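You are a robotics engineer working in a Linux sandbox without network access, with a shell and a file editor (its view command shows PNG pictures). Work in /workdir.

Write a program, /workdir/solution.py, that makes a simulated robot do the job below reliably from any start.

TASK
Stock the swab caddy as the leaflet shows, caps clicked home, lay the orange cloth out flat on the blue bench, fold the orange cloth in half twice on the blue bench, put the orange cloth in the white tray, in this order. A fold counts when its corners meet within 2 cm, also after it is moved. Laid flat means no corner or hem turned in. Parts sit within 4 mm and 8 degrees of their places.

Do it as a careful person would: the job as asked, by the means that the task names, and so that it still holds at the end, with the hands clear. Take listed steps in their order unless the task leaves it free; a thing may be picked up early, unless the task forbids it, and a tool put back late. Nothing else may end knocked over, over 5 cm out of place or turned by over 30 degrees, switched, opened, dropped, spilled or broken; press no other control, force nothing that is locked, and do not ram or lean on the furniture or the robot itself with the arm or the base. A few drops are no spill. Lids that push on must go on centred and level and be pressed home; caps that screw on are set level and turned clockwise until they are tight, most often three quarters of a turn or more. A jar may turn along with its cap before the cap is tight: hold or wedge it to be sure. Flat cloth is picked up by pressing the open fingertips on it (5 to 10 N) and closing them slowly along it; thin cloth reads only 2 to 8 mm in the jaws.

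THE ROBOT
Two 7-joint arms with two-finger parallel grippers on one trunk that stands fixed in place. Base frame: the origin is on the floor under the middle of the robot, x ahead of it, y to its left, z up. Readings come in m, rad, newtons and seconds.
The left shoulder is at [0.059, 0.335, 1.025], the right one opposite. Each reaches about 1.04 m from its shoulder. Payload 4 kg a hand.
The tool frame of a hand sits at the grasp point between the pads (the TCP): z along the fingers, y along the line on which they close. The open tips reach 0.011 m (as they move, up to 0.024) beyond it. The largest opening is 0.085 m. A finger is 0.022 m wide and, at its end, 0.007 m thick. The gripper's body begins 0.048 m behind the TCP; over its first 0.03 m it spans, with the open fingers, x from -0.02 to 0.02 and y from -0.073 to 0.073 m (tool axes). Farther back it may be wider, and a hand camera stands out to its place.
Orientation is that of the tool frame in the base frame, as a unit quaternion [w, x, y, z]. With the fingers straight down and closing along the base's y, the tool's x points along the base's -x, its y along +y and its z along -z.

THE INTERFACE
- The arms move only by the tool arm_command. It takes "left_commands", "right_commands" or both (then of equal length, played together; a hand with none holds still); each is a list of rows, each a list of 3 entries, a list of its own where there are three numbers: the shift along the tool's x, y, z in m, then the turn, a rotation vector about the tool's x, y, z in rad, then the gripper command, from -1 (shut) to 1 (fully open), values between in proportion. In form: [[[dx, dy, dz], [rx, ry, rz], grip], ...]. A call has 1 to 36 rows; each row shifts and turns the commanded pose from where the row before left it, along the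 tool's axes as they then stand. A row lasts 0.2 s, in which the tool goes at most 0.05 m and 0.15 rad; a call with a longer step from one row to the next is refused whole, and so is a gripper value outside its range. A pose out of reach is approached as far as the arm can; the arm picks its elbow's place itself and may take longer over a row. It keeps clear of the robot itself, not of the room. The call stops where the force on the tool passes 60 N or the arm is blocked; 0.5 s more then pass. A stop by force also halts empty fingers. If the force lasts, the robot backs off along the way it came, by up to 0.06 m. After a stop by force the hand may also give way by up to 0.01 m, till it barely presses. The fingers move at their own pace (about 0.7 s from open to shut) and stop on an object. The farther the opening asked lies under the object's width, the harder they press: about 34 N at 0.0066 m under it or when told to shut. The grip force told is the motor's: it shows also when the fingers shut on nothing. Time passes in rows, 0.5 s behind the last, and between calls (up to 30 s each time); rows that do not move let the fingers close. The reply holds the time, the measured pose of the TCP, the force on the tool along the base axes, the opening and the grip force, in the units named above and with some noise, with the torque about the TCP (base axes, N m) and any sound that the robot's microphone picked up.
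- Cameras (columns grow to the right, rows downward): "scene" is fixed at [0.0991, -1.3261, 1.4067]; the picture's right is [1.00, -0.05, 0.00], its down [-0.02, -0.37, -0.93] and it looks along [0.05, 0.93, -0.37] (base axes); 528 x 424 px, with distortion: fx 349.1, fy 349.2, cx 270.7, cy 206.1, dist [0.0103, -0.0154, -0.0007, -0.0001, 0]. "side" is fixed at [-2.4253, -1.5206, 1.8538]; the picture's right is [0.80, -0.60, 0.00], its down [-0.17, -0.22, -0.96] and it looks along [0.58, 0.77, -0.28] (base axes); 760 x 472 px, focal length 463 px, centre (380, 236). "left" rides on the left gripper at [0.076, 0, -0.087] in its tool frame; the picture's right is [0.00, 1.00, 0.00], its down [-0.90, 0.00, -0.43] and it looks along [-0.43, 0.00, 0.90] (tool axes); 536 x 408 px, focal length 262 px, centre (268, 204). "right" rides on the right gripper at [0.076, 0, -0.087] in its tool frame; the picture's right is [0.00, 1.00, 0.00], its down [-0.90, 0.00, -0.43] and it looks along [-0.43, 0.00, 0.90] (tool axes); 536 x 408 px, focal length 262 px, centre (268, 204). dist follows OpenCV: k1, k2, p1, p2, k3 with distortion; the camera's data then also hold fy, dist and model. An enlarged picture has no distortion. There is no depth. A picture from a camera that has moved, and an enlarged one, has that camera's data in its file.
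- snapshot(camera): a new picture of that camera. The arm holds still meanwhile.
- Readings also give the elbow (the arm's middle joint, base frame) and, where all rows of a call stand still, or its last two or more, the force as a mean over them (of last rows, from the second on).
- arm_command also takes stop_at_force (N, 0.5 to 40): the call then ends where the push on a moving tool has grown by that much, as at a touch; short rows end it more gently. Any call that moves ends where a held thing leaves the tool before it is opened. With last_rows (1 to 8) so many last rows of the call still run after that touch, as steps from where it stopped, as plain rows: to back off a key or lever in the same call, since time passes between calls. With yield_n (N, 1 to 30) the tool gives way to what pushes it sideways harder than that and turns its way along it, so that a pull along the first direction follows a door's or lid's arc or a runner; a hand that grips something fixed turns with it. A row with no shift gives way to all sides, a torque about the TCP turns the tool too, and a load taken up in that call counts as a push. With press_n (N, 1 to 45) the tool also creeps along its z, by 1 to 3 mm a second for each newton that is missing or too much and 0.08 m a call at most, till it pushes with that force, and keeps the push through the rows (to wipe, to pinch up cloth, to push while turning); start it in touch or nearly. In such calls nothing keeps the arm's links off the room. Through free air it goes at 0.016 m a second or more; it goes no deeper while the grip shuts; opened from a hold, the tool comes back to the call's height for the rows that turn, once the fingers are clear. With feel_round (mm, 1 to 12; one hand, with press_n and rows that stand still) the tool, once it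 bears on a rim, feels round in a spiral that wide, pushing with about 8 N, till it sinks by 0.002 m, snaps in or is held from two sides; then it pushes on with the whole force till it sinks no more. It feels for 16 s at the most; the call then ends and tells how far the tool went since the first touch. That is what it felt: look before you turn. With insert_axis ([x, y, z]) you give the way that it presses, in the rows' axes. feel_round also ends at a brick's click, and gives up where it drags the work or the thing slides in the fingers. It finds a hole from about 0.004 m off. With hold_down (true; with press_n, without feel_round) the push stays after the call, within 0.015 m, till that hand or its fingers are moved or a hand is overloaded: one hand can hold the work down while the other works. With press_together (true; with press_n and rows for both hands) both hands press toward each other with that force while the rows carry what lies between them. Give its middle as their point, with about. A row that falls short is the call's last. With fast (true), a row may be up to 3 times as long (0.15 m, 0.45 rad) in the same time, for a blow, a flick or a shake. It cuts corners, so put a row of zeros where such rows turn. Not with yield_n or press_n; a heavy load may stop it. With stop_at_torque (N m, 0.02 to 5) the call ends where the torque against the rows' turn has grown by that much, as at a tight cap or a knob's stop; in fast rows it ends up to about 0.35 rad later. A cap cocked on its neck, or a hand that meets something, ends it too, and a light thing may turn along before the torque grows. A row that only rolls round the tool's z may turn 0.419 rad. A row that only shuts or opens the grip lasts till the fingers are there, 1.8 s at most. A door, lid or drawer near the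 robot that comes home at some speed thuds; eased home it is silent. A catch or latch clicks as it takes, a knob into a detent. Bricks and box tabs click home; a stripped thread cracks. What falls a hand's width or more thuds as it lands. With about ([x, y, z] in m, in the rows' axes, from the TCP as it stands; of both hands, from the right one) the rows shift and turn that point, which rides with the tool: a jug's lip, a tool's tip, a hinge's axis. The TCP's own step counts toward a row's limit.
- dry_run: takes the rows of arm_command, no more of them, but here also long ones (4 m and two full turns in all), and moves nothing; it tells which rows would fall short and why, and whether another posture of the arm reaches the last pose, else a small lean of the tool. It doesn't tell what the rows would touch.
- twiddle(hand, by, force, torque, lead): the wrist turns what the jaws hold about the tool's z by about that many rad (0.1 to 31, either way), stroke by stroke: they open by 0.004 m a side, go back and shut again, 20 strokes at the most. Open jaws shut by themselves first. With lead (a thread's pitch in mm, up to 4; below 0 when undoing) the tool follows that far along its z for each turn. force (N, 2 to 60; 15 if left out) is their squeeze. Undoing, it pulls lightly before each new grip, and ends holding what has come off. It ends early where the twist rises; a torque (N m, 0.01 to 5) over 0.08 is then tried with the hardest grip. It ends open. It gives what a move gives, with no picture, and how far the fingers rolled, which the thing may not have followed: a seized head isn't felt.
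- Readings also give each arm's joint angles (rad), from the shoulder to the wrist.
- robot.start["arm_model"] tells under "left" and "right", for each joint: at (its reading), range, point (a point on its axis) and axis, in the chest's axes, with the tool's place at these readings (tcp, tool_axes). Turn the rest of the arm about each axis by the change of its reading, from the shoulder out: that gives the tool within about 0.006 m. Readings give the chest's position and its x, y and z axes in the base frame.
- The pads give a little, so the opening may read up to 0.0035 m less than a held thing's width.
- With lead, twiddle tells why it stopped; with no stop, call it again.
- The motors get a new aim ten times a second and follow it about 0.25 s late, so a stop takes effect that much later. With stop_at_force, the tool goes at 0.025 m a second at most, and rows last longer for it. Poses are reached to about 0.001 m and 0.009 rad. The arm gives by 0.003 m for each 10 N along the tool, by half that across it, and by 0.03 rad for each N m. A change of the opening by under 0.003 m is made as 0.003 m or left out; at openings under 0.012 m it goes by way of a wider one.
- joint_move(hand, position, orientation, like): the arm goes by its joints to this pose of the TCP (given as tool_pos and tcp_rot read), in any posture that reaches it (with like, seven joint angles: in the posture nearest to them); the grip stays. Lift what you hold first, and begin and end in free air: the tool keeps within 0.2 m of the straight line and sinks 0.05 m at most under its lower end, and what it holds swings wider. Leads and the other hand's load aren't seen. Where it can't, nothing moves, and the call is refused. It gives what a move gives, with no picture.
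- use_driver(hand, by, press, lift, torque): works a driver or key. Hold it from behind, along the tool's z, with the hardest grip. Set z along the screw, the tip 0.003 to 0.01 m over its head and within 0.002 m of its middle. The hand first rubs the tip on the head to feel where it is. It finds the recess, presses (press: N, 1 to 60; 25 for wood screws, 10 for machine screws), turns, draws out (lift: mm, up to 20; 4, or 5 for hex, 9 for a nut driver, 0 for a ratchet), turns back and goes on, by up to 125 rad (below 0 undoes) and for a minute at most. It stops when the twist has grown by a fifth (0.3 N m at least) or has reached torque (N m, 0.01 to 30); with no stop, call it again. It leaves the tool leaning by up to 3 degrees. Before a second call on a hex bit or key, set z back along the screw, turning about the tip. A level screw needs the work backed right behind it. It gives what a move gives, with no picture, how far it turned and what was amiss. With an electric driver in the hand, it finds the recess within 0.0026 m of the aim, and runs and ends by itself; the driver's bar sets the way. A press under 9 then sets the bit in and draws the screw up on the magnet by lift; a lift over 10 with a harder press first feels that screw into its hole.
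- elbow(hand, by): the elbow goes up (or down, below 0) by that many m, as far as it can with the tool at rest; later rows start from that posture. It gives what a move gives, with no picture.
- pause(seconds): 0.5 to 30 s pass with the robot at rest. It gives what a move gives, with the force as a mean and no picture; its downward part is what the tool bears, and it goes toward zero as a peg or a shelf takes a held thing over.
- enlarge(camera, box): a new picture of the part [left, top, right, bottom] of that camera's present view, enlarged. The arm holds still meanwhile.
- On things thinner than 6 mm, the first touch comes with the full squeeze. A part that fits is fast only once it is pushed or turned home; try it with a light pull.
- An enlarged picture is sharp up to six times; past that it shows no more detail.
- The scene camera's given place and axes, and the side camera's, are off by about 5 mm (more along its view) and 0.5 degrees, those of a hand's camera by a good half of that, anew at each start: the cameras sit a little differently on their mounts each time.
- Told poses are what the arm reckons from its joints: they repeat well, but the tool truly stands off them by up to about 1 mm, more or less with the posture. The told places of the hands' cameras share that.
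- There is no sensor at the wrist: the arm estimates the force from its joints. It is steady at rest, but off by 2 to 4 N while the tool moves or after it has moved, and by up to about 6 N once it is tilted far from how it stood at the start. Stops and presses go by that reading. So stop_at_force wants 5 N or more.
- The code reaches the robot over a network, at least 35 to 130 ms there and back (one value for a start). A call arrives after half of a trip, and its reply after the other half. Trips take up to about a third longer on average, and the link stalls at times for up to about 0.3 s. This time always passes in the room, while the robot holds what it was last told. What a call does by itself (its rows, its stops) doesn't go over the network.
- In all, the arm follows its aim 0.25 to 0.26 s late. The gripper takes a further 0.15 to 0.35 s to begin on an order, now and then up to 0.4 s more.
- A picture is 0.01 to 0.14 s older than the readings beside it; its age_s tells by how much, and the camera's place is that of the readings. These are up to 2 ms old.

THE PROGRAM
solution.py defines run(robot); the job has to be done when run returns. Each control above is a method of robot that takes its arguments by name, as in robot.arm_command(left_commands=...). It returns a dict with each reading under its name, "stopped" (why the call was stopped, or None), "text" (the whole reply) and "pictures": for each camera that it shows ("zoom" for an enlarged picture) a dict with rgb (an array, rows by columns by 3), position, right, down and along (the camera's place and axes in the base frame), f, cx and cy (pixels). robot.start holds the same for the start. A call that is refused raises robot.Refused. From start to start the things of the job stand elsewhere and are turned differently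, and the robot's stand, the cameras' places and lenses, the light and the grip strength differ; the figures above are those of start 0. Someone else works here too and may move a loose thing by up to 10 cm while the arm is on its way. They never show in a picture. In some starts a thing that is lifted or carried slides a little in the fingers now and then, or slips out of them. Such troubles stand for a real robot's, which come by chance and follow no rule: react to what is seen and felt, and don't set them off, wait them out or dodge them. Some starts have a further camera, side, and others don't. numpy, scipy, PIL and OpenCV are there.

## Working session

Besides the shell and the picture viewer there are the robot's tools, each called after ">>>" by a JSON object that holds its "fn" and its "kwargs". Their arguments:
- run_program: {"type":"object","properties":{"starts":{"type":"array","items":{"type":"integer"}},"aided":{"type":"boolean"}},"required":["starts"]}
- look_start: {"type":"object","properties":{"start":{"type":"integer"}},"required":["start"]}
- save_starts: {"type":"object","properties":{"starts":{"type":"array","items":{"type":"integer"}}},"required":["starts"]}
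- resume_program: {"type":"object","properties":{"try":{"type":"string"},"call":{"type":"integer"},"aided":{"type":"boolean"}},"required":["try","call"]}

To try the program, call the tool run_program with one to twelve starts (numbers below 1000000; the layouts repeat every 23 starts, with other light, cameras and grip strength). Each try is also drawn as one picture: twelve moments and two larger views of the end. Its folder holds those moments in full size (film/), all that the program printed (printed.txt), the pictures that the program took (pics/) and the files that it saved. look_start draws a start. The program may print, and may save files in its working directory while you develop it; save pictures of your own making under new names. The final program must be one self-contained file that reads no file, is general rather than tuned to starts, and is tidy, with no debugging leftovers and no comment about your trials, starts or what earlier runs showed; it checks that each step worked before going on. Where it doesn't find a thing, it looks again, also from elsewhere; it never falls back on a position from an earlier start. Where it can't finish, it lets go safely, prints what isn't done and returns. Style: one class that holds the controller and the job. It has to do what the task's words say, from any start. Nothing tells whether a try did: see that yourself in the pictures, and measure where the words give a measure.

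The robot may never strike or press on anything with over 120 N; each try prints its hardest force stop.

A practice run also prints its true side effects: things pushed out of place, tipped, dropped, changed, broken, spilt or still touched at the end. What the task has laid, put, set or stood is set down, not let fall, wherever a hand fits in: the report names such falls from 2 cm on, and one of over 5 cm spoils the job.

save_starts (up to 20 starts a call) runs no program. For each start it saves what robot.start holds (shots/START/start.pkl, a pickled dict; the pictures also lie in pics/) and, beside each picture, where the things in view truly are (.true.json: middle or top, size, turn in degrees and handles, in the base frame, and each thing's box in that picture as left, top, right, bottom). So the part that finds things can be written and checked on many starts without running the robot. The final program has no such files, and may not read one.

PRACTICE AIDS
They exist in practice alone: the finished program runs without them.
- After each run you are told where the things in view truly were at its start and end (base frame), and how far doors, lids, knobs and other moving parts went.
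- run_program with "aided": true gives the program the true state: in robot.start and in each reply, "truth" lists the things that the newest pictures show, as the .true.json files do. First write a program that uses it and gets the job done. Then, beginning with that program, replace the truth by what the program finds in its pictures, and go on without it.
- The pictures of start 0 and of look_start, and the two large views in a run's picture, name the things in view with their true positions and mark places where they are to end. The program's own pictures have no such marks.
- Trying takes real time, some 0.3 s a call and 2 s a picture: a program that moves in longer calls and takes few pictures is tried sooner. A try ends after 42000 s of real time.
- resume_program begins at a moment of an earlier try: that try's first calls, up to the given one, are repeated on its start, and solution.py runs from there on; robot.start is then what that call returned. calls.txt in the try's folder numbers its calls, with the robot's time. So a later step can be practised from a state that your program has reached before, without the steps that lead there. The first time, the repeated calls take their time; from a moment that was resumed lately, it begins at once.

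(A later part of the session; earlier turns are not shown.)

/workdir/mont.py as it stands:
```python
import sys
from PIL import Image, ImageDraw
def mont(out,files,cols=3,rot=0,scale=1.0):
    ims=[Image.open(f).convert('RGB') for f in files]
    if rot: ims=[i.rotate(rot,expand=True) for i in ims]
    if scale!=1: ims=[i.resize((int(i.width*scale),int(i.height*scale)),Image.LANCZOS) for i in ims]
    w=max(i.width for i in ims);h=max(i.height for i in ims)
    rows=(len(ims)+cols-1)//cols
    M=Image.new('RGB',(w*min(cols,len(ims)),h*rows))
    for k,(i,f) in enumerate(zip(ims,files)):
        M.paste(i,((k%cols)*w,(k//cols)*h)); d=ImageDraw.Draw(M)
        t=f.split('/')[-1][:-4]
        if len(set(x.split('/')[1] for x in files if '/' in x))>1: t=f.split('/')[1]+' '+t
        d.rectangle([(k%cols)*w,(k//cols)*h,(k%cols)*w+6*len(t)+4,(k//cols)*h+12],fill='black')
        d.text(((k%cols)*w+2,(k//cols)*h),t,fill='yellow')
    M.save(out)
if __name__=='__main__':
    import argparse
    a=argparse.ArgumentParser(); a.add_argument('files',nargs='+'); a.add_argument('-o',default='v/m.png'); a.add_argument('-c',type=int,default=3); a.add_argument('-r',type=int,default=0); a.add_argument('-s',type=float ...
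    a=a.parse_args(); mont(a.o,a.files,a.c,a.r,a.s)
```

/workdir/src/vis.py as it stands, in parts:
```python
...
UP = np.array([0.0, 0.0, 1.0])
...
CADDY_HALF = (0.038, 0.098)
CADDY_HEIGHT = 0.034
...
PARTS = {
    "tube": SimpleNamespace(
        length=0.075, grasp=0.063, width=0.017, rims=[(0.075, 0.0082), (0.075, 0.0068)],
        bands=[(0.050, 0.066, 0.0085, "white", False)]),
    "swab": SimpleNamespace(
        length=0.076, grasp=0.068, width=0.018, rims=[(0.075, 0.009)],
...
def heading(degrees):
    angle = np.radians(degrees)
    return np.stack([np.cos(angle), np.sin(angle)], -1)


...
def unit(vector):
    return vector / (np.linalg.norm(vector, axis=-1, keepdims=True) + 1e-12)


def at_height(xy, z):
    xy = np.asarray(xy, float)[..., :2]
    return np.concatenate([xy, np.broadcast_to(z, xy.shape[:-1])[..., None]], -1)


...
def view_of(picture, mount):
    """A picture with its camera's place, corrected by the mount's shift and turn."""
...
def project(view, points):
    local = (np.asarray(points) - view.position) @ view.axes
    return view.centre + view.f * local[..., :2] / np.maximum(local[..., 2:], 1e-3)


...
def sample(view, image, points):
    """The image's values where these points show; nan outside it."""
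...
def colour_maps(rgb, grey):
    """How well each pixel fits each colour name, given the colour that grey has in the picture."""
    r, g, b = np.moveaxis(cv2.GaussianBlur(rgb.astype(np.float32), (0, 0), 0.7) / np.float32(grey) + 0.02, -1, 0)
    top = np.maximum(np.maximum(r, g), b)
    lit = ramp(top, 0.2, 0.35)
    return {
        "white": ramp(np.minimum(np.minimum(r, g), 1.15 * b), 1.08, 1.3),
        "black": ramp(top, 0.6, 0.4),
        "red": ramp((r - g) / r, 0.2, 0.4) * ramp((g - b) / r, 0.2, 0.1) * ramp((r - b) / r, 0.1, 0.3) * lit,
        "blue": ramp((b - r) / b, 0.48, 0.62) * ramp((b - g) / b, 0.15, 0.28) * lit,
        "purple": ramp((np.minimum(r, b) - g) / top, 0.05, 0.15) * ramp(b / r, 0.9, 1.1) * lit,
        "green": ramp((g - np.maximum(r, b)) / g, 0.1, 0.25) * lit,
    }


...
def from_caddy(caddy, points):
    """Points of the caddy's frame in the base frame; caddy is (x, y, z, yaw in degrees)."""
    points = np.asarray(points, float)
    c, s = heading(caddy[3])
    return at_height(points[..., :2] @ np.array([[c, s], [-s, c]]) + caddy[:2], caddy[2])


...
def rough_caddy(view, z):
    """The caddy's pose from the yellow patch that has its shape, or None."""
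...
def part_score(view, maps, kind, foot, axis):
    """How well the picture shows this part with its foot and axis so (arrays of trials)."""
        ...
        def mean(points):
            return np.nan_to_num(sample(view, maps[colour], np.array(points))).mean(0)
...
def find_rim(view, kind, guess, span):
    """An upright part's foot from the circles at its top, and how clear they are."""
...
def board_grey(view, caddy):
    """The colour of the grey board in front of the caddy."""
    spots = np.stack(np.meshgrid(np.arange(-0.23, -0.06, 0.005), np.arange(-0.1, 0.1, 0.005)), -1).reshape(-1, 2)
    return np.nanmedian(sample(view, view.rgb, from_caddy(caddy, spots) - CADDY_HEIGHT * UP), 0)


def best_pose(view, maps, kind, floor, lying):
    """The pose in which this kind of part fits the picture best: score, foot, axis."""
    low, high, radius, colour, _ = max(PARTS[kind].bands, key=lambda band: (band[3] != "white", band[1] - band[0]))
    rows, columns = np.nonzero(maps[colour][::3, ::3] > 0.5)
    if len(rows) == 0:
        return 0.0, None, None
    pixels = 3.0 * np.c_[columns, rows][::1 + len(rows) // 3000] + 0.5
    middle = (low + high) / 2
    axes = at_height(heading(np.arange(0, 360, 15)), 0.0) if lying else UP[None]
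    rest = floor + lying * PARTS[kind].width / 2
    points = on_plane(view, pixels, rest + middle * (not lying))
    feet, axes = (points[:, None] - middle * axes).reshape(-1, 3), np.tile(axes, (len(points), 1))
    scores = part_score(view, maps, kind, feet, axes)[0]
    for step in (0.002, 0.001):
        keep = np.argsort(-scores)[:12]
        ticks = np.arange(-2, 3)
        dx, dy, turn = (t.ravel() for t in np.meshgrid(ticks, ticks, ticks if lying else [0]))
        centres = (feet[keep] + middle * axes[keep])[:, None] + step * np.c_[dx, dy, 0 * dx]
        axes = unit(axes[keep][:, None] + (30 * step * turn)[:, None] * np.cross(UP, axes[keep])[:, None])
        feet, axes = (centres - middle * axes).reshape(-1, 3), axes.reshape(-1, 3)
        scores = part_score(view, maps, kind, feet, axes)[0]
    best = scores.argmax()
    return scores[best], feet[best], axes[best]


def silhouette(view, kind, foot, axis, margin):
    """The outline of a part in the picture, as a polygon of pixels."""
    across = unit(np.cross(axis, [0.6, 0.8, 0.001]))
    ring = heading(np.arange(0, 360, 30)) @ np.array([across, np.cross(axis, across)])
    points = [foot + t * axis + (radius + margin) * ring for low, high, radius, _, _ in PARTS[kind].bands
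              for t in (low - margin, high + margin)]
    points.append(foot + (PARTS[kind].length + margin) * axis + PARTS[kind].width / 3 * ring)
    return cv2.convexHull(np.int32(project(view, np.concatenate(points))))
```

View /workdir/v/m.png

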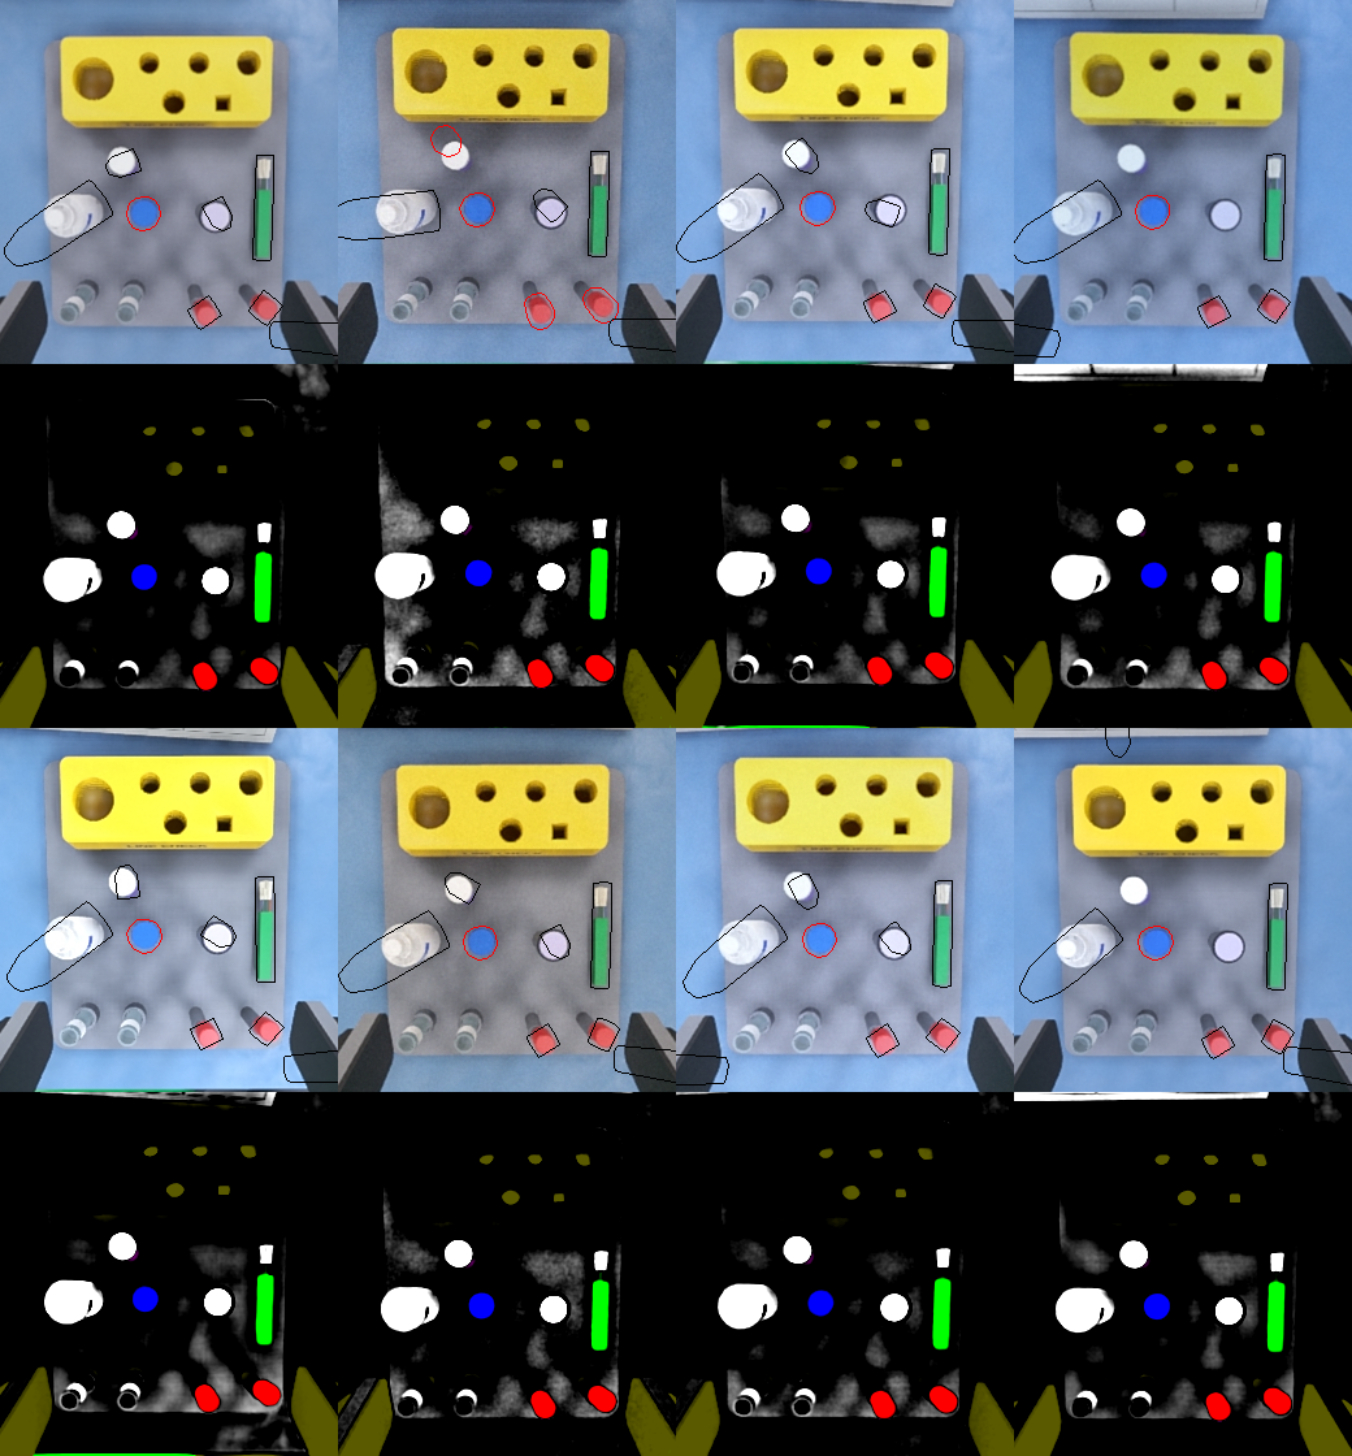

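```bash
cd /workdir && python3 - <<'E'
s=open('src/vis.py').read()
a=s.index('def best_pose'); b=s.index('def silhouette')
s=s[:a]+'''def pose_scores(views, kind, feet, axes):
    scores, weights = zip(*[part_score(view, view.maps, kind, feet, axes) for view in views])
    return np.sum(np.multiply(scores, weights), 0) / np.sum(weights, 0)


def best_pose(views, kind, spots, lying):
    """The pose on one of these spots in which this kind of part fits the pictures best: score, foot, axis."""
    part = PARTS[kind]
    bands = [max(part.bands, key=lambda band: band[1] - band[0])] if lying else part.bands
    middle = (bands[0][0] + bands[0][1]) / 2 * lying
    presence = sum(np.nan_to_num(sample(view, view.maps[colour],
                                        spots + UP * (part.width / 2 if lying else (low + high) / 2)))
                   for view in views for low, high, _, colour, _ in bands)
    points = spots[np.argsort(-presence)[:400 if lying else 2000]] + lying * part.width / 2 * UP
    axes = at_height(heading(np.arange(0, 360, 15)), 0.0) if lying else UP[None]
    feet, axes = (points[:, None] - middle * axes).reshape(-1, 3), np.tile(axes, (len(points), 1))
    scores = pose_scores(views, kind, feet, axes)
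    for step in (0.002, 0.001):
        keep = np.argsort(-scores)[:8]
        ticks = np.arange(-2, 3)
        dx, dy, turn = (t.ravel() for t in np.meshgrid(ticks, ticks, ticks if lying else [0]))
        centres = (feet[keep] + middle * axes[keep])[:, None] + step * np.c_[dx, dy, 0 * dx]
        axes = unit(axes[keep][:, None] + (30 * step * turn)[:, None] * np.cross(UP, axes[keep])[:, None])
        feet, axes = (centres - middle * axes).reshape(-1, 3), axes.reshape(-1, 3)
        scores = pose_scores(views, kind, feet, axes)
    best = scores.argmax()
    return scores[best], feet[best], axes[best]


'''+s[b:]
s=s.replace('1.08, 1.3)','1.12, 1.35)')
open('src/vis.py','w').write(s)
E
cat > t_sur.py <<'E'
import sys,pickle,time; sys.path.insert(0,'src')
from vis import *
np.set_printoptions(precision=1,suppress=True,linewidth=190)
def ld(s,n): return pickle.load(open(f'runs/021_start{s}/{n}.pkl','rb'))
ims=[]; M=pickle.load(open('v/mounts.pkl','rb'))
for s in [0,5,6,7,8,9,10,11]:
    V=[view_of(ld(s,n)[0],np.zeros(6)) for n in ['s0a_over','cal0','cal3','cal2']]; t0=time.time()
    c=rough_caddy(V[0],0.782)
    for v in V:
        v.maps=colour_maps(v.rgb,board_grey(v,c)); v.im=v.rgb.copy()
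        for m in v.maps.values(): m[245:,:175]=0; m[245:,357:]=0; m[380:]=0
    g=np.stack(np.meshgrid(np.arange(-0.28,0.1,0.003),np.arange(-0.3,0.3,0.003)),-1).reshape(-1,2); g=g[(abs(g)>np.add(CADDY_HALF,0.005)).any(1)]
    spots=from_caddy(c,g)-CADDY_HEIGHT*UP; out=[]
    for k in ['spray','cap','brush','swab','swab','vial','torch','tube','tube','tube','vial','torch','spray']:
        a=best_pose(V,k,spots,False); b=best_pose(V,k,spots,True)
        sc,f,ax=max(a,b,key=lambda t:t[0]); out.append('%s %.2f/%.2f'%(k[:2],a[0],b[0]))
        if len(out)>9: continue
        for v in V:
            P=silhouette(v,k,f,ax,0.003); cv2.polylines(v.im,[P],True,(255,0,0) if ax[2]>.5 else (0,0,0))
            for m in v.maps.values(): cv2.fillConvexPoly(m,P,0)
    print(s,' '.join(out),'%.1f'%(time.time()-t0))
    if s in (0,5,8): ims.append(np.hstack([v.im[:360,:450] for v in V[1:]]))
cv2.imwrite('v/m.png',np.vstack(ims)[...,::-1])
E
python3 t_sur.py
```

```text
0 sp 0.54/0.51 ca 0.84/0.89 br 0.39/0.94 sw 0.85/0.49 sw 0.61/0.43 vi 0.77/0.22 to 0.57/0.16 tu 0.90/0.46 tu 0.38/0.38 tu 0.45/0.38 vi 0.17/0.11 to 0.16/0.16 sp 0.18/0.31 2.5
5 sp 0.48/0.52 ca 0.87/0.91 br 0.37/0.90 sw 0.90/0.55 sw 0.58/0.42 vi 0.78/0.25 to 0.58/0.17 tu 0.73/0.52 tu 0.57/0.52 tu 0.47/0.52 vi 0.16/0.09 to 0.16/0.20 sp 0.34/0.48 2.5
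6 sp 0.51/0.52 ca 0.81/0.85 br 0.37/0.96 sw 0.83/0.59 sw 0.62/0.47 vi 0.77/0.22 to 0.55/0.14 tu 0.86/0.51 tu 0.56/0.51 tu 0.46/0.47 vi 0.15/0.07 to 0.16/0.17 sp 0.31/0.46 2.6
7 sp 0.46/0.62 ca 0.82/0.87 br 0.37/0.95 sw 0.86/0.61 sw 0.58/0.48 vi 0.74/0.21 to 0.56/0.15 tu 0.71/0.59 tu 0.63/0.59 tu 0.59/0.58 vi 0.24/0.10 to 0.17/0.15 sp 0.46/0.51 2.6
8 sp 0.51/0.54 ca 0.73/0.77 br 0.35/0.87 sw 0.66/0.54 sw 0.66/0.42 vi 0.73/0.24 to 0.54/0.17 tu 0.86/0.59 tu 0.65/0.59 tu 0.50/0.43 vi 0.18/0.10 to 0.17/0.16 sp 0.30/0.51 2.6
9 sp 0.47/0.52 ca 0.81/0.87 br 0.37/0.90 sw 0.81/0.41 sw 0.55/0.37 vi 0.71/0.19 to 0.55/0.18 tu 0.84/0.54 tu 0.48/0.54 tu 0.48/0.57 vi 0.17/0.10 to 0.16/0.16 sp 0.31/0.51 2.6
10 sp 0.50/0.52 ca 0.75/0.80 br 0.36/0.91 sw 0.81/0.55 sw 0.57/0.38 vi 0.78/0.25 to 0.58/0.16 tu 0.78/0.51 tu 0.61/0.50 tu 0.43/0.41 vi 0.15/0.09 to 0.16/0.18 sp 0.28/0.41 2.5
11 sp 0.49/0.55 ca 0.86/0.89 br 0.38/0.88 sw 0.84/0.43 sw 0.56/0.39 vi 0.73/0.21 to 0.60/0.17 tu 0.85/0.66 tu 0.61/0.66 tu 0.56/0.67 vi 0.27/0.10 to 0.15/0.17 sp 0.49/0.52 2.5
```

View /workdir/v/m.png

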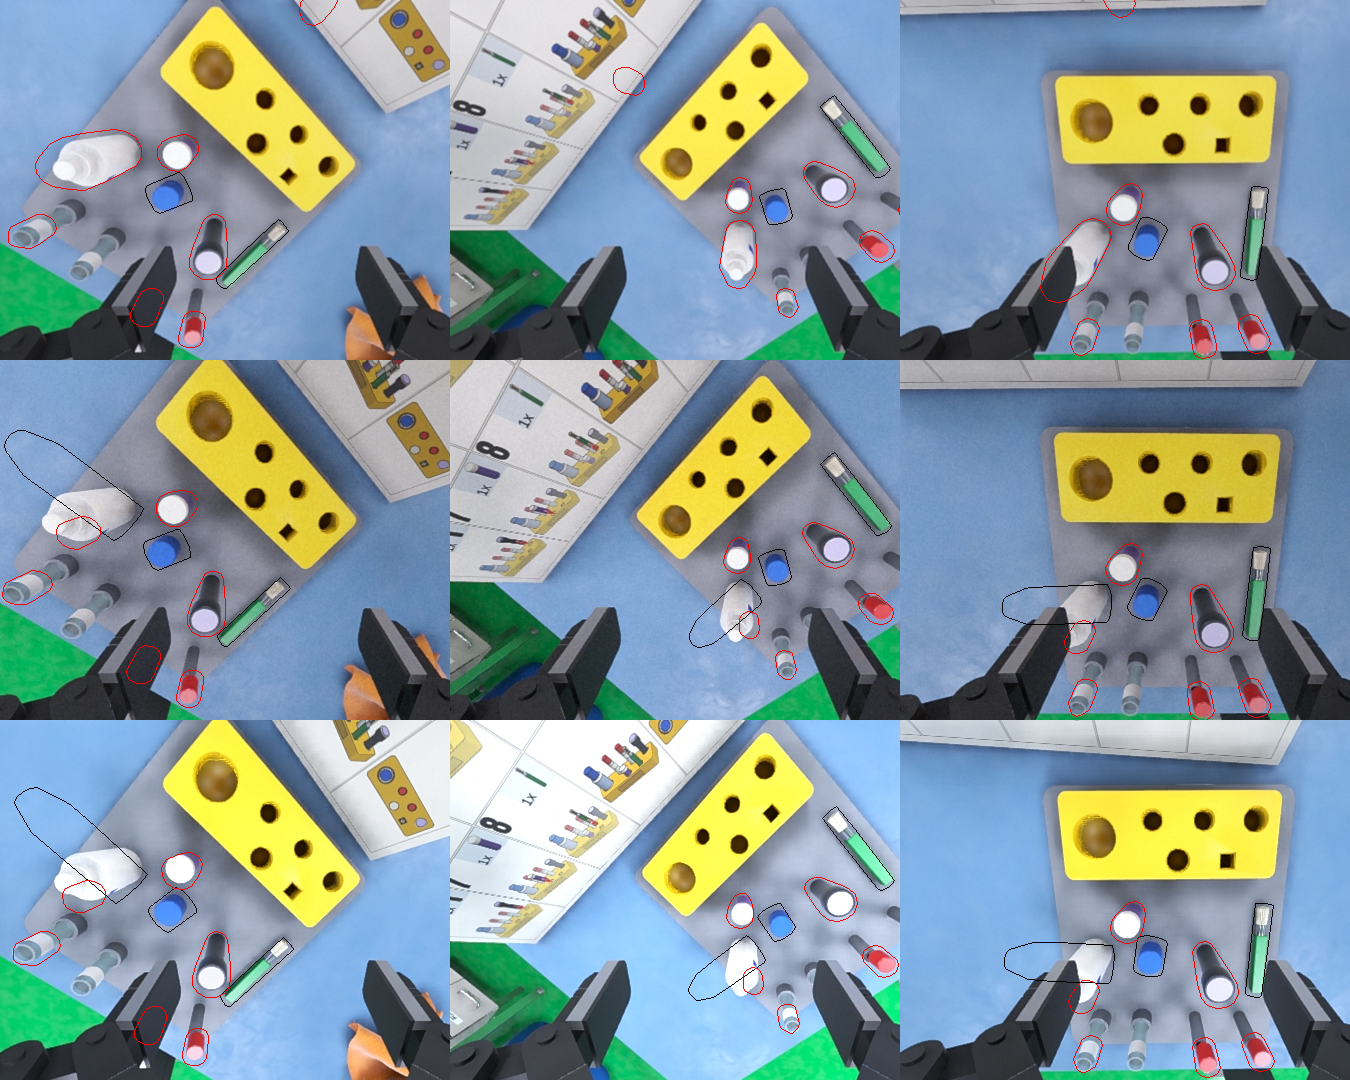

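```bash
cd /workdir && for s in 0 9; do grep -E "STEP [235]|gap|pressed|eased|heard|FELT|\|" runs/021_start$s/printed.txt | sed -n '3,34p' | cut -c1-150; echo; done; python3 -c "
import pickle
p,r=pickle.load(open('runs/021_start0/s0a_top.pkl','rb')); print(p['rgb'].shape,p['f'],p['cx'],p['cy']); print(r['text'][:300]); print([t for t in r['truth']][:3])"
```

```text
   | stopped in row 11 (left hand): the force on the tool changed by as much as was asked; the commanded pose now lies on the row's lin
gap 0.0002 [0.0, 1.1, 1.6]
STEP 2 test swab [0.599, 0.258, 0.786] 4 caddy [0.81, 0.29, 0.765] -90.0
   | stopped in row 16 (left hand): the force on the tool changed by as much as was asked; the commanded pose now lies on the row's lin
gap 0.0000 [0.6, 0.0, 1.8]
pressed left t 80.8 [0.8217, 0.3056, 0.8529] F [-1.7, 0.3, 11.3] op 0.0179 33.6 q [-0.1  1.  -0.3  0.9  0.3  0.9 -0.2]
   | heard: snap
pressed left t 82.2 [0.8229, 0.3056, 0.8518] F [-5.7, 0.8, 19.7] op 0.0179 34.3 q [-0.1  1.  -0.3  0.9  0.3  0.9 -0.2]
eased left t 83.7 [0.8214, 0.3059, 0.8522] F [3.6, 0.8, -0.4] op 0.0179 34.1 q [-0.1  1.  -0.3  0.9  0.3  0.9 -0.2]
STEP 3 test swab [0.603, 0.204, 0.786] 4 caddy [0.81, 0.29, 0.765] -90.0
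   | stopped in row 16 (left hand): the force on the tool changed by as much as was asked; the commanded pose now lies on the row's lin
gap 0.0004 [1.2, 1.7, 1.8]
pressed left t 106.0 [0.8218, 0.2592, 0.8532] F [-0.5, 1.3, 10.4] op 0.0179 34.3 q [ 0.   1.  -0.2  0.9  0.3  0.9 -0.3]
pressed left t 107.4 [0.822, 0.2591, 0.853] F [-5.0, 2.0, 19.4] op 0.0179 33.3 q [ 0.   1.  -0.2  0.9  0.3  0.9 -0.3]
   | heard: snap
pressed left t 108.9 [0.824, 0.2598, 0.8514] F [-6.4, 2.6, 28.4] op 0.0179 34.2 q [ 0.   1.  -0.2  0.9  0.3  0.9 -0.3]
eased left t 110.7 [0.821, 0.2601, 0.8526] F [3.7, 0.9, 0.8] op 0.0179 33.4 q [ 0.   1.  -0.2  0.9  0.3  0.9 -0.2]
   | stopped in row 10 (left hand): the force on the tool changed by as much as was asked; the commanded pose now lies on the row's lin
gap 0.0005 [1.1, 1.7, 2.7]
STEP 5 spray cap [0.685, 0.312, 0.762] 0 caddy [0.81, 0.29, 0.765] -90.0
   | stopped in row 10 (left hand): the force on the tool changed by as much as was asked; the commanded pose now lies on the row's lin
gap 0.0008 [0.5, 1.9, 1.2]
pressed left t 147.7 [0.8072, 0.3582, 0.8638] F [-2.3, 2.1, 11.1] op 0.0268 34.2 q [-0.2  1.  -0.3  1.   0.3  0.9 -0.1]
   | heard: snap
pressed left t 149.1 [0.8074, 0.3578, 0.8625] F [-5.8, 2.0, 20.9] op 0.0268 33.4 q [-0.2  1.  -0.3  1.   0.3  0.9 -0.1]
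eased left t 150.5 [0.8061, 0.3578, 0.8629] F [2.9, 1.8, -0.7] op 0.0268 33.9 q [-0.2  1.  -0.3  1.   0.3  0.9 -0.1]
   | stopped in row 11 (left hand): the force on the tool changed by as much as was asked; the commanded pose now lies on the row's lin
gap -0.0001 [1.1, 1.7, 0.5]
   | stopped in row 5 (left hand): the force on the tool changed by as much as was asked; the commanded pose now lies on the row's line
gap 0.0265 [0.6, 1.0, 1.1]
   | the left tool went since the first touch: [-0.0009, -0.0003, -0.0265]
   | stopped in row 3 (left hand): it sank and bears again, or is held from two sides; the commanded pose is now the measured one

   | stopped in row 5 (left hand): the force on the tool changed by as much as was asked; the commanded pose now lies on the row's line
gap 0.0259 [-0.2, -0.4, 1.1]
   | the left tool went since the first touch: [0.0001, -0.0002, -0.0238]
   | stopped in row 3 (left hand): it sank and bears again, or is held from two sides; the commanded pose is now the measured one
FELT left t 59.5 [0.8197, 0.2597, 0.829] F [0.5, 0.1, 1.0] op 0.0166 40.9 q [-0.   1.1 -0.3  0.9  0.4  0.9 -0.3]
gap 0.0003
STEP 2 test swab [0.599, 0.256, 0.786] 4 caddy [0.81, 0.289, 0.765] -90.0
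   | stopped in row 16 (left hand): the force on the tool changed by as much as was asked; the commanded pose now lies on the row's lin
gap 0.0005 [0.1, -0.5, 0.7]
pressed left t 79.9 [0.8218, 0.3052, 0.8535] F [-1.1, 0.3, 10.0] op 0.0181 40.7 q [-0.1  1.  -0.3  0.9  0.4  0.9 -0.2]
pressed left t 81.3 [0.8222, 0.3054, 0.8535] F [-4.2, 0.2, 18.7] op 0.0181 40.4 q [-0.1  1.  -0.3  0.9  0.4  0.9 -0.2]
   | heard: snap
pressed left t 82.6 [0.8234, 0.3059, 0.8525] F [-9.1, 0.0, 28.0] op 0.0181 40.6 q [-0.1  1.  -0.3  0.9  0.4  0.9 -0.2]
eased left t 84.4 [0.8211, 0.3059, 0.8531] F [3.0, 0.1, -2.2] op 0.0181 40.5 q [-0.1  1.  -0.3  0.9  0.4  0.9 -0.2]
STEP 3 test swab [0.603, 0.201, 0.786] 4 caddy [0.81, 0.288, 0.765] -90.0
   | stopped in row 17 (left hand): the force on the tool changed by as much as was asked; the commanded pose now lies on the row's lin
gap 0.0000 [-0.2, -0.4, 0.1]
pressed left t 103.5 [0.8215, 0.2583, 0.8532] F [-2.4, 1.3, 9.9] op 0.0178 40.9 q [ 0.   1.  -0.3  0.9  0.3  0.9 -0.3]
pressed left t 104.8 [0.8221, 0.2584, 0.8529] F [-5.2, 1.1, 19.7] op 0.0178 40.9 q [ 0.   1.  -0.3  0.9  0.3  0.9 -0.3]
   | heard: snap
pressed left t 106.2 [0.8232, 0.2586, 0.852] F [-9.8, 1.4, 29.8] op 0.0178 40.7 q [ 0.   1.  -0.3  0.9  0.3  0.9 -0.3]
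eased left t 107.9 [0.8207, 0.2593, 0.8524] F [3.3, 1.2, -0.9] op 0.0178 40.4 q [ 0.   1.  -0.3  0.9  0.3  0.9 -0.3]
   | stopped in row 5 (left hand): the force on the tool changed by as much as was asked; the commanded pose now lies on the row's line
gap 0.0251 [-1.3, 1.0, -1.1]
   | the left tool went since the first touch: [-0.0038, -0.0064, 0.0]
FELT left t 143.2 [0.8012, 0.3504, 0.8274] F [4.7, -1.2, 6.2] op 0.0359 40.3 q [-0.2  1.  -0.3  1.   0.3  0.8  0.1]
gap 0.0009
STEP 5 spray cap [0.683, 0.304, 0.762] 0 caddy [0.807, 0.28, 0.765] -90.0
   | stopped in row 8 (left hand): the force on the tool changed by as much as was asked; the commanded pose now lies on the row's line
gap 0.0109 [0.7, 0.4, -0.1]
   | the left tool went since the first touch: [0.0001, 0.0002, -0.0088]
   | stopped in row 3 (left hand): it sank and bears again, or is held from two sides; the commanded pose is now the measured one

(408, 536, 3) 1091.2 272.2 320.6
4.16 times; it has an f, cx and cy of its own
[{'name': 'alcohol spray', 'centre': [0.685, 0.375, 0.799], 'size': [0.036, 0.036, 0.102], 'yaw': -90.0, 'tilt': 0, 'foot_top_z': [0.748, 0.85]}, {'name': 'swab tube', 'centre': [0.6, 0.375, 0.785], 'size': [0.017, 0.017, 0.075], 'yaw': -90.0, 'tilt': 0, 'foot_top_z': [0.748, 0.823]}, {'name': 'swab tube', 'centre': [0.6, 0.325, 0.785], 'size': [0.017, 0.017, 0.075], 'yaw': -90.0, 'tilt': 0, 'foot_top_z': [0.748, 0.823]}]
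```

```bash
cd /workdir && cat > t.py <<'E'
import sys,pickle,time; sys.path.insert(0,'src')
from vis import *
np.set_printoptions(precision=0,suppress=True,linewidth=190)
def ld(s,n): return pickle.load(open(f'runs/021_start{s}/{n}.pkl','rb'))
for s in [0,5,8]:
    out=[]
    for n in ['over','cal0','cal1','cal2','cal3','cal4','s5a_top','s5a_pre','s8a_top','s8a_pre','s7a_hole','end']:
        v=view_of(ld(s,n)[0],np.zeros(6)); out.append(board_grey(v,np.r_[.81,.29,.782,0]))
    print(s,*out)
E
python3 t.py 2>&1 | grep -v -i warn; python3 mont.py -o v/m.png -c 4 -s 0.7 runs/021_start8/s[04678]a_top.png runs/021_start8/end.png runs/021_start5/s[04]a_top.png
```

```text
0 [138. 141. 158.] [136. 140. 157.] [140. 143. 161.] [132. 135. 152.] [142. 147. 164.] [146. 150. 169.] [122. 125. 147.] [103. 105. 144.] [155. 160. 175.] [ 92. 130. 115.] [64. 62. 66.] [160. 163. 181.]
5 [130. 133. 149.] [125. 129. 145.] [127. 131. 148.] [117. 119. 135.] [130. 134. 151.] [126. 129. 147.] [114. 116. 137.] [ 84.  93. 130.] [134. 138. 152.] [103. 124. 123.] [59. 60. 67.] [141. 144. 160.]
8 [167. 179. 203.] [143. 156. 178.] [151. 163. 187.] [144. 156. 178.] [167. 180. 205.] [156. 168. 192.] [146. 159. 190.] [119. 134. 165.] [152. 163. 183.] [107. 123. 138.] [58. 59. 62.] [169. 181. 203.]
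```

View /workdir/v/m.png

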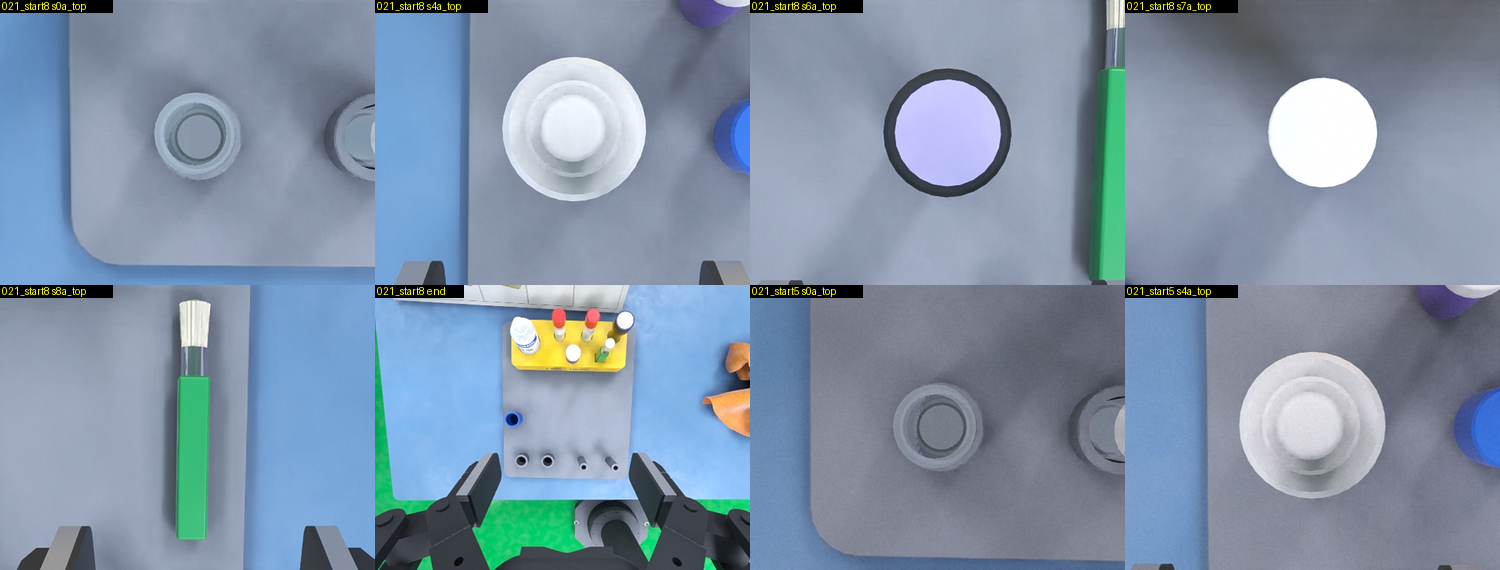

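```bash
cd /workdir && cat > t_hand.py <<'E'
import sys,pickle,time; sys.path.insert(0,'src')
from vis import *
np.set_printoptions(precision=1,suppress=True,linewidth=190)
def ld(s,n): return pickle.load(open(f'runs/021_start{s}/{n}.pkl','rb'))
M=pickle.load(open('v/mounts.pkl','rb'))
CIR={'tube':([(0.075,0.0083),(0.075,0.0068)],[(0.066,0.0085),(0.050,0.0085)]),
'swab':([(0.076,0.009)],[(0.056,0.009)]),
'spray':([(0.074,0.018),(0.080,0.015),(0.088,0.0113),(0.102,0.008)],[(0.0,0.018)]),
'cap':([(0.029,0.0134)],[(0.0,0.0134)]),
'torch':([(0.084,0.0134),(0.085,0.0113)],[(0.066,0.0134),(0.0,0.010)]),
'vial':([(0.056,0.0114)],[(0.045,0.0114),(0.0,0.010)])}
ims=[]
for s in [0,6]:
  for i,k in enumerate(['tube','tube','swab','swab','spray','cap','torch','vial']):
    if i in(1,2): continue
    p,r=ld(s,'s%da_pre'%i); v=view_of(p,M[s]); 
    T=min([t for t in r['truth'] if 'foot_top_z' in t and k in t['name'] and t['size'][0]<0.05],key=lambda t:np.linalg.norm(t['centre'][:2]-v.position[:2]+[0.04,0]))
    im=cv2.resize(v.rgb,None,fx=1,fy=1); ring=heading(np.arange(0,360,12))
    for full,L in zip((1,0),CIR[k]):
        for h,rad in L:
            for u in project(v,np.r_[T['centre'][:2],T['foot_top_z'][0]+h]+at_height(ring*rad,0.)): cv2.circle(im,(int(u[0]),int(u[1])),1,(255,0,0) if full else (0,255,0),-1)
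    ims.append(im[20:400,130:410])
cv2.imwrite('v/m.png',np.vstack([np.hstack(ims[:6]),np.hstack(ims[6:])])[...,::-1])
E
python3 t_hand.py
```

```text
(no output)
```

View /workdir/v/m.png

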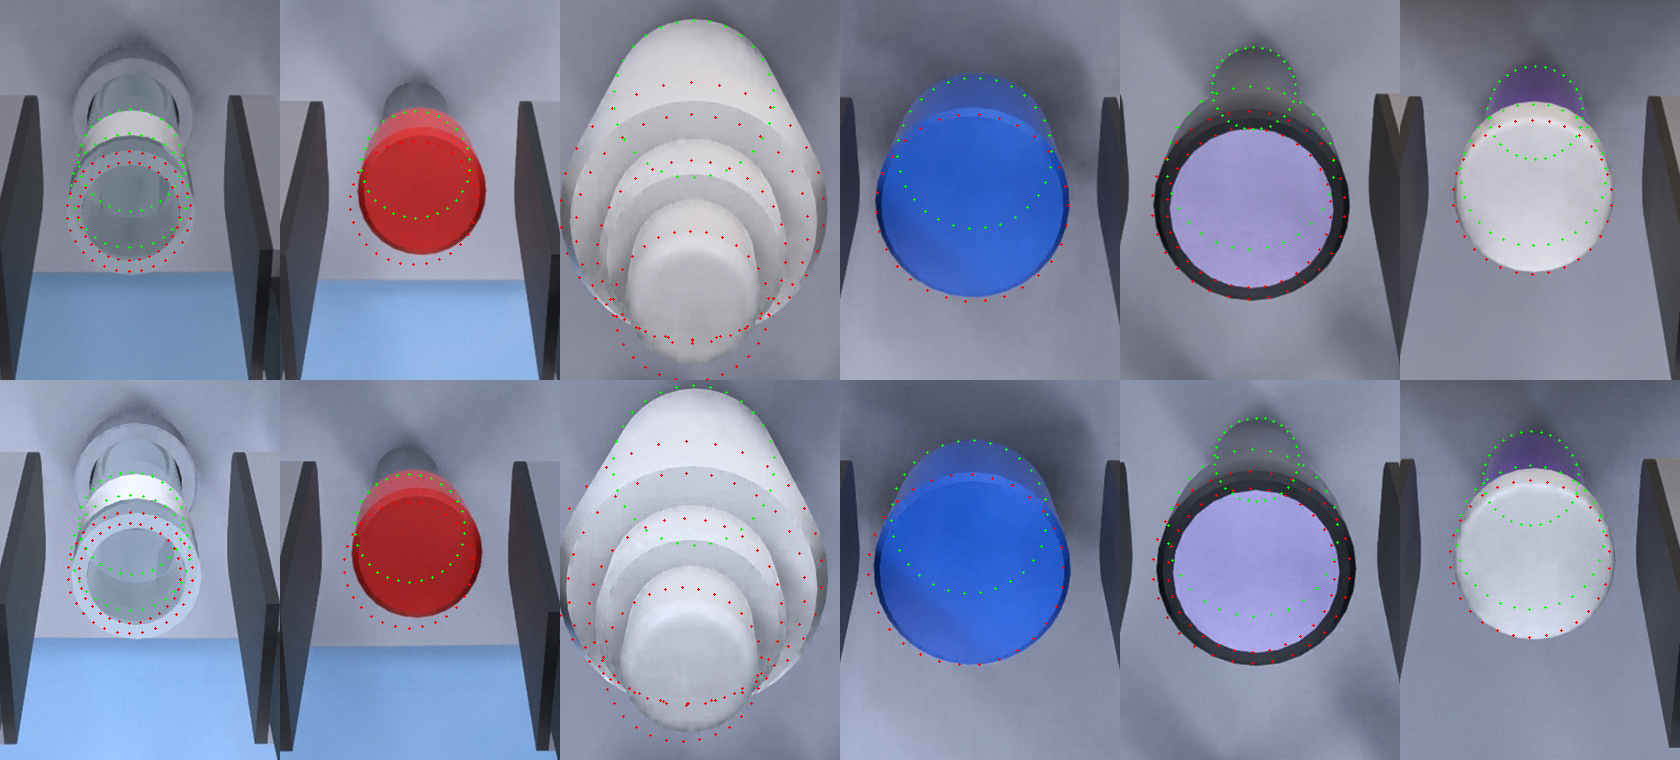

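```bash
cd /workdir && cat > t_hand.py <<'E'
import sys,pickle,time; sys.path.insert(0,'src')
from vis import *
np.set_printoptions(precision=1,suppress=True,linewidth=190)
def ld(s,n): return pickle.load(open(f'runs/021_start{s}/{n}.pkl','rb'))
M=pickle.load(open('v/mounts.pkl','rb'))
H=np.arange(-0.006,0.108,0.0005); R=np.arange(0.005,0.0195,0.0001)
for i,k in enumerate(['tube','tube','swab','swab','spray','cap','torch','vial']):
  if i in(1,3): continue
  tot={}
  for s in [0,6,11]:
    p,r=ld(s,'s%da_top'%i); v=view_of(p,M[s])
    T=min([t for t in r['truth'] if 'foot_top_z' in t and k in t['name'] and t['size'][0]<0.05],key=lambda t:np.linalg.norm(t['centre'][:2]-v.position[:2]))
    f,q=find_rim(v,k,np.r_[T['centre'][:2],0.748],0.005)
    v=view_of(ld(s,'s%da_pre'%i)[0],M[s]); im=np.log(cv2.GaussianBlur(v.rgb.astype(np.float32),(0,0),0.8)+20)
    for name,A in (('full',np.arange(0,360,10)),('far',np.arange(-60,61,6))):
        ring=heading(A); P=lambda d: f+at_height((R[None,:,None,None]+d)*ring+0*H[:,None,None,None],H[:,None,None])
        c=np.sqrt(np.linalg.norm(np.nan_to_num(sample(v,im,P(-3e-4))-sample(v,im,P(3e-4))),axis=-1)).mean(-1)
        tot[name]=tot.get(name,0)+c/3
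  for name,c in tot.items():
    mx=(c==ndimage.maximum_filter(c,(21,15)))&(H[:,None]<PARTS[k].length+0.004); I=np.argwhere(mx); I=I[np.argsort(-c[mx])][:6]
    print(k,name,' '.join('(%.1f,%.1f %.2f)'%(H[a]*1e3,R[b]*1e3,c[a,b]) for a,b in I))
E
python3 t_hand.py
```

```text
tube full (70.0,8.8 0.45) (76.5,6.5 0.44) (54.0,8.7 0.41) (23.0,8.9 0.37) (60.5,6.6 0.36) (22.0,12.1 0.36)
tube far (70.5,8.9 0.60) (54.5,8.8 0.59) (22.5,12.2 0.56) (77.5,6.6 0.43) (38.5,9.7 0.38) (71.0,19.1 0.38)
swab full (76.5,8.8 0.84) (69.0,11.5 0.45) (49.5,7.2 0.29) (54.0,18.1 0.29) (36.0,5.0 0.29) (42.0,15.0 0.28)
swab far (78.0,7.9 0.58) (39.0,5.3 0.44) (72.5,12.8 0.38) (63.0,10.7 0.37) (77.0,18.6 0.25) (69.5,18.6 0.24)
spray full (80.0,16.0 0.44) (3.5,18.0 0.39) (75.5,18.0 0.39) (101.0,6.7 0.36) (80.5,11.1 0.35) (93.0,10.4 0.34)
spray far (3.0,17.9 0.77) (80.0,11.0 0.47) (91.5,9.9 0.41) (92.5,7.2 0.41) (97.5,11.7 0.38) (80.0,16.0 0.37)
cap full (28.5,13.5 0.64) (3.5,13.8 0.32) (29.0,18.3 0.25) (3.0,7.0 0.19) (8.0,8.1 0.19) (-2.5,5.8 0.18)
cap far (0.0,13.3 0.45) (28.0,13.4 0.45) (23.5,17.2 0.36) (11.5,8.9 0.32) (-4.5,19.2 0.15) (28.5,7.7 0.15)
torch full (87.5,11.0 1.16) (86.0,13.4 0.97) (71.5,18.5 0.38) (5.5,10.1 0.31) (66.0,6.7 0.27) (59.5,13.5 0.27)
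torch far (87.5,11.0 1.26) (87.0,13.5 0.70) (64.0,6.2 0.58) (4.0,9.9 0.45) (85.5,19.2 0.24) (-6.0,6.3 0.20)
vial full (57.0,11.3 0.53) (47.5,11.5 0.46) (41.5,17.7 0.27) (4.5,10.2 0.26) (14.5,5.2 0.25) (45.0,16.1 0.25)
vial far (46.0,11.3 0.84) (14.0,5.0 0.52) (0.0,9.6 0.36) (23.5,17.8 0.14) (3.5,15.5 0.13) (34.5,19.3 0.13)
```

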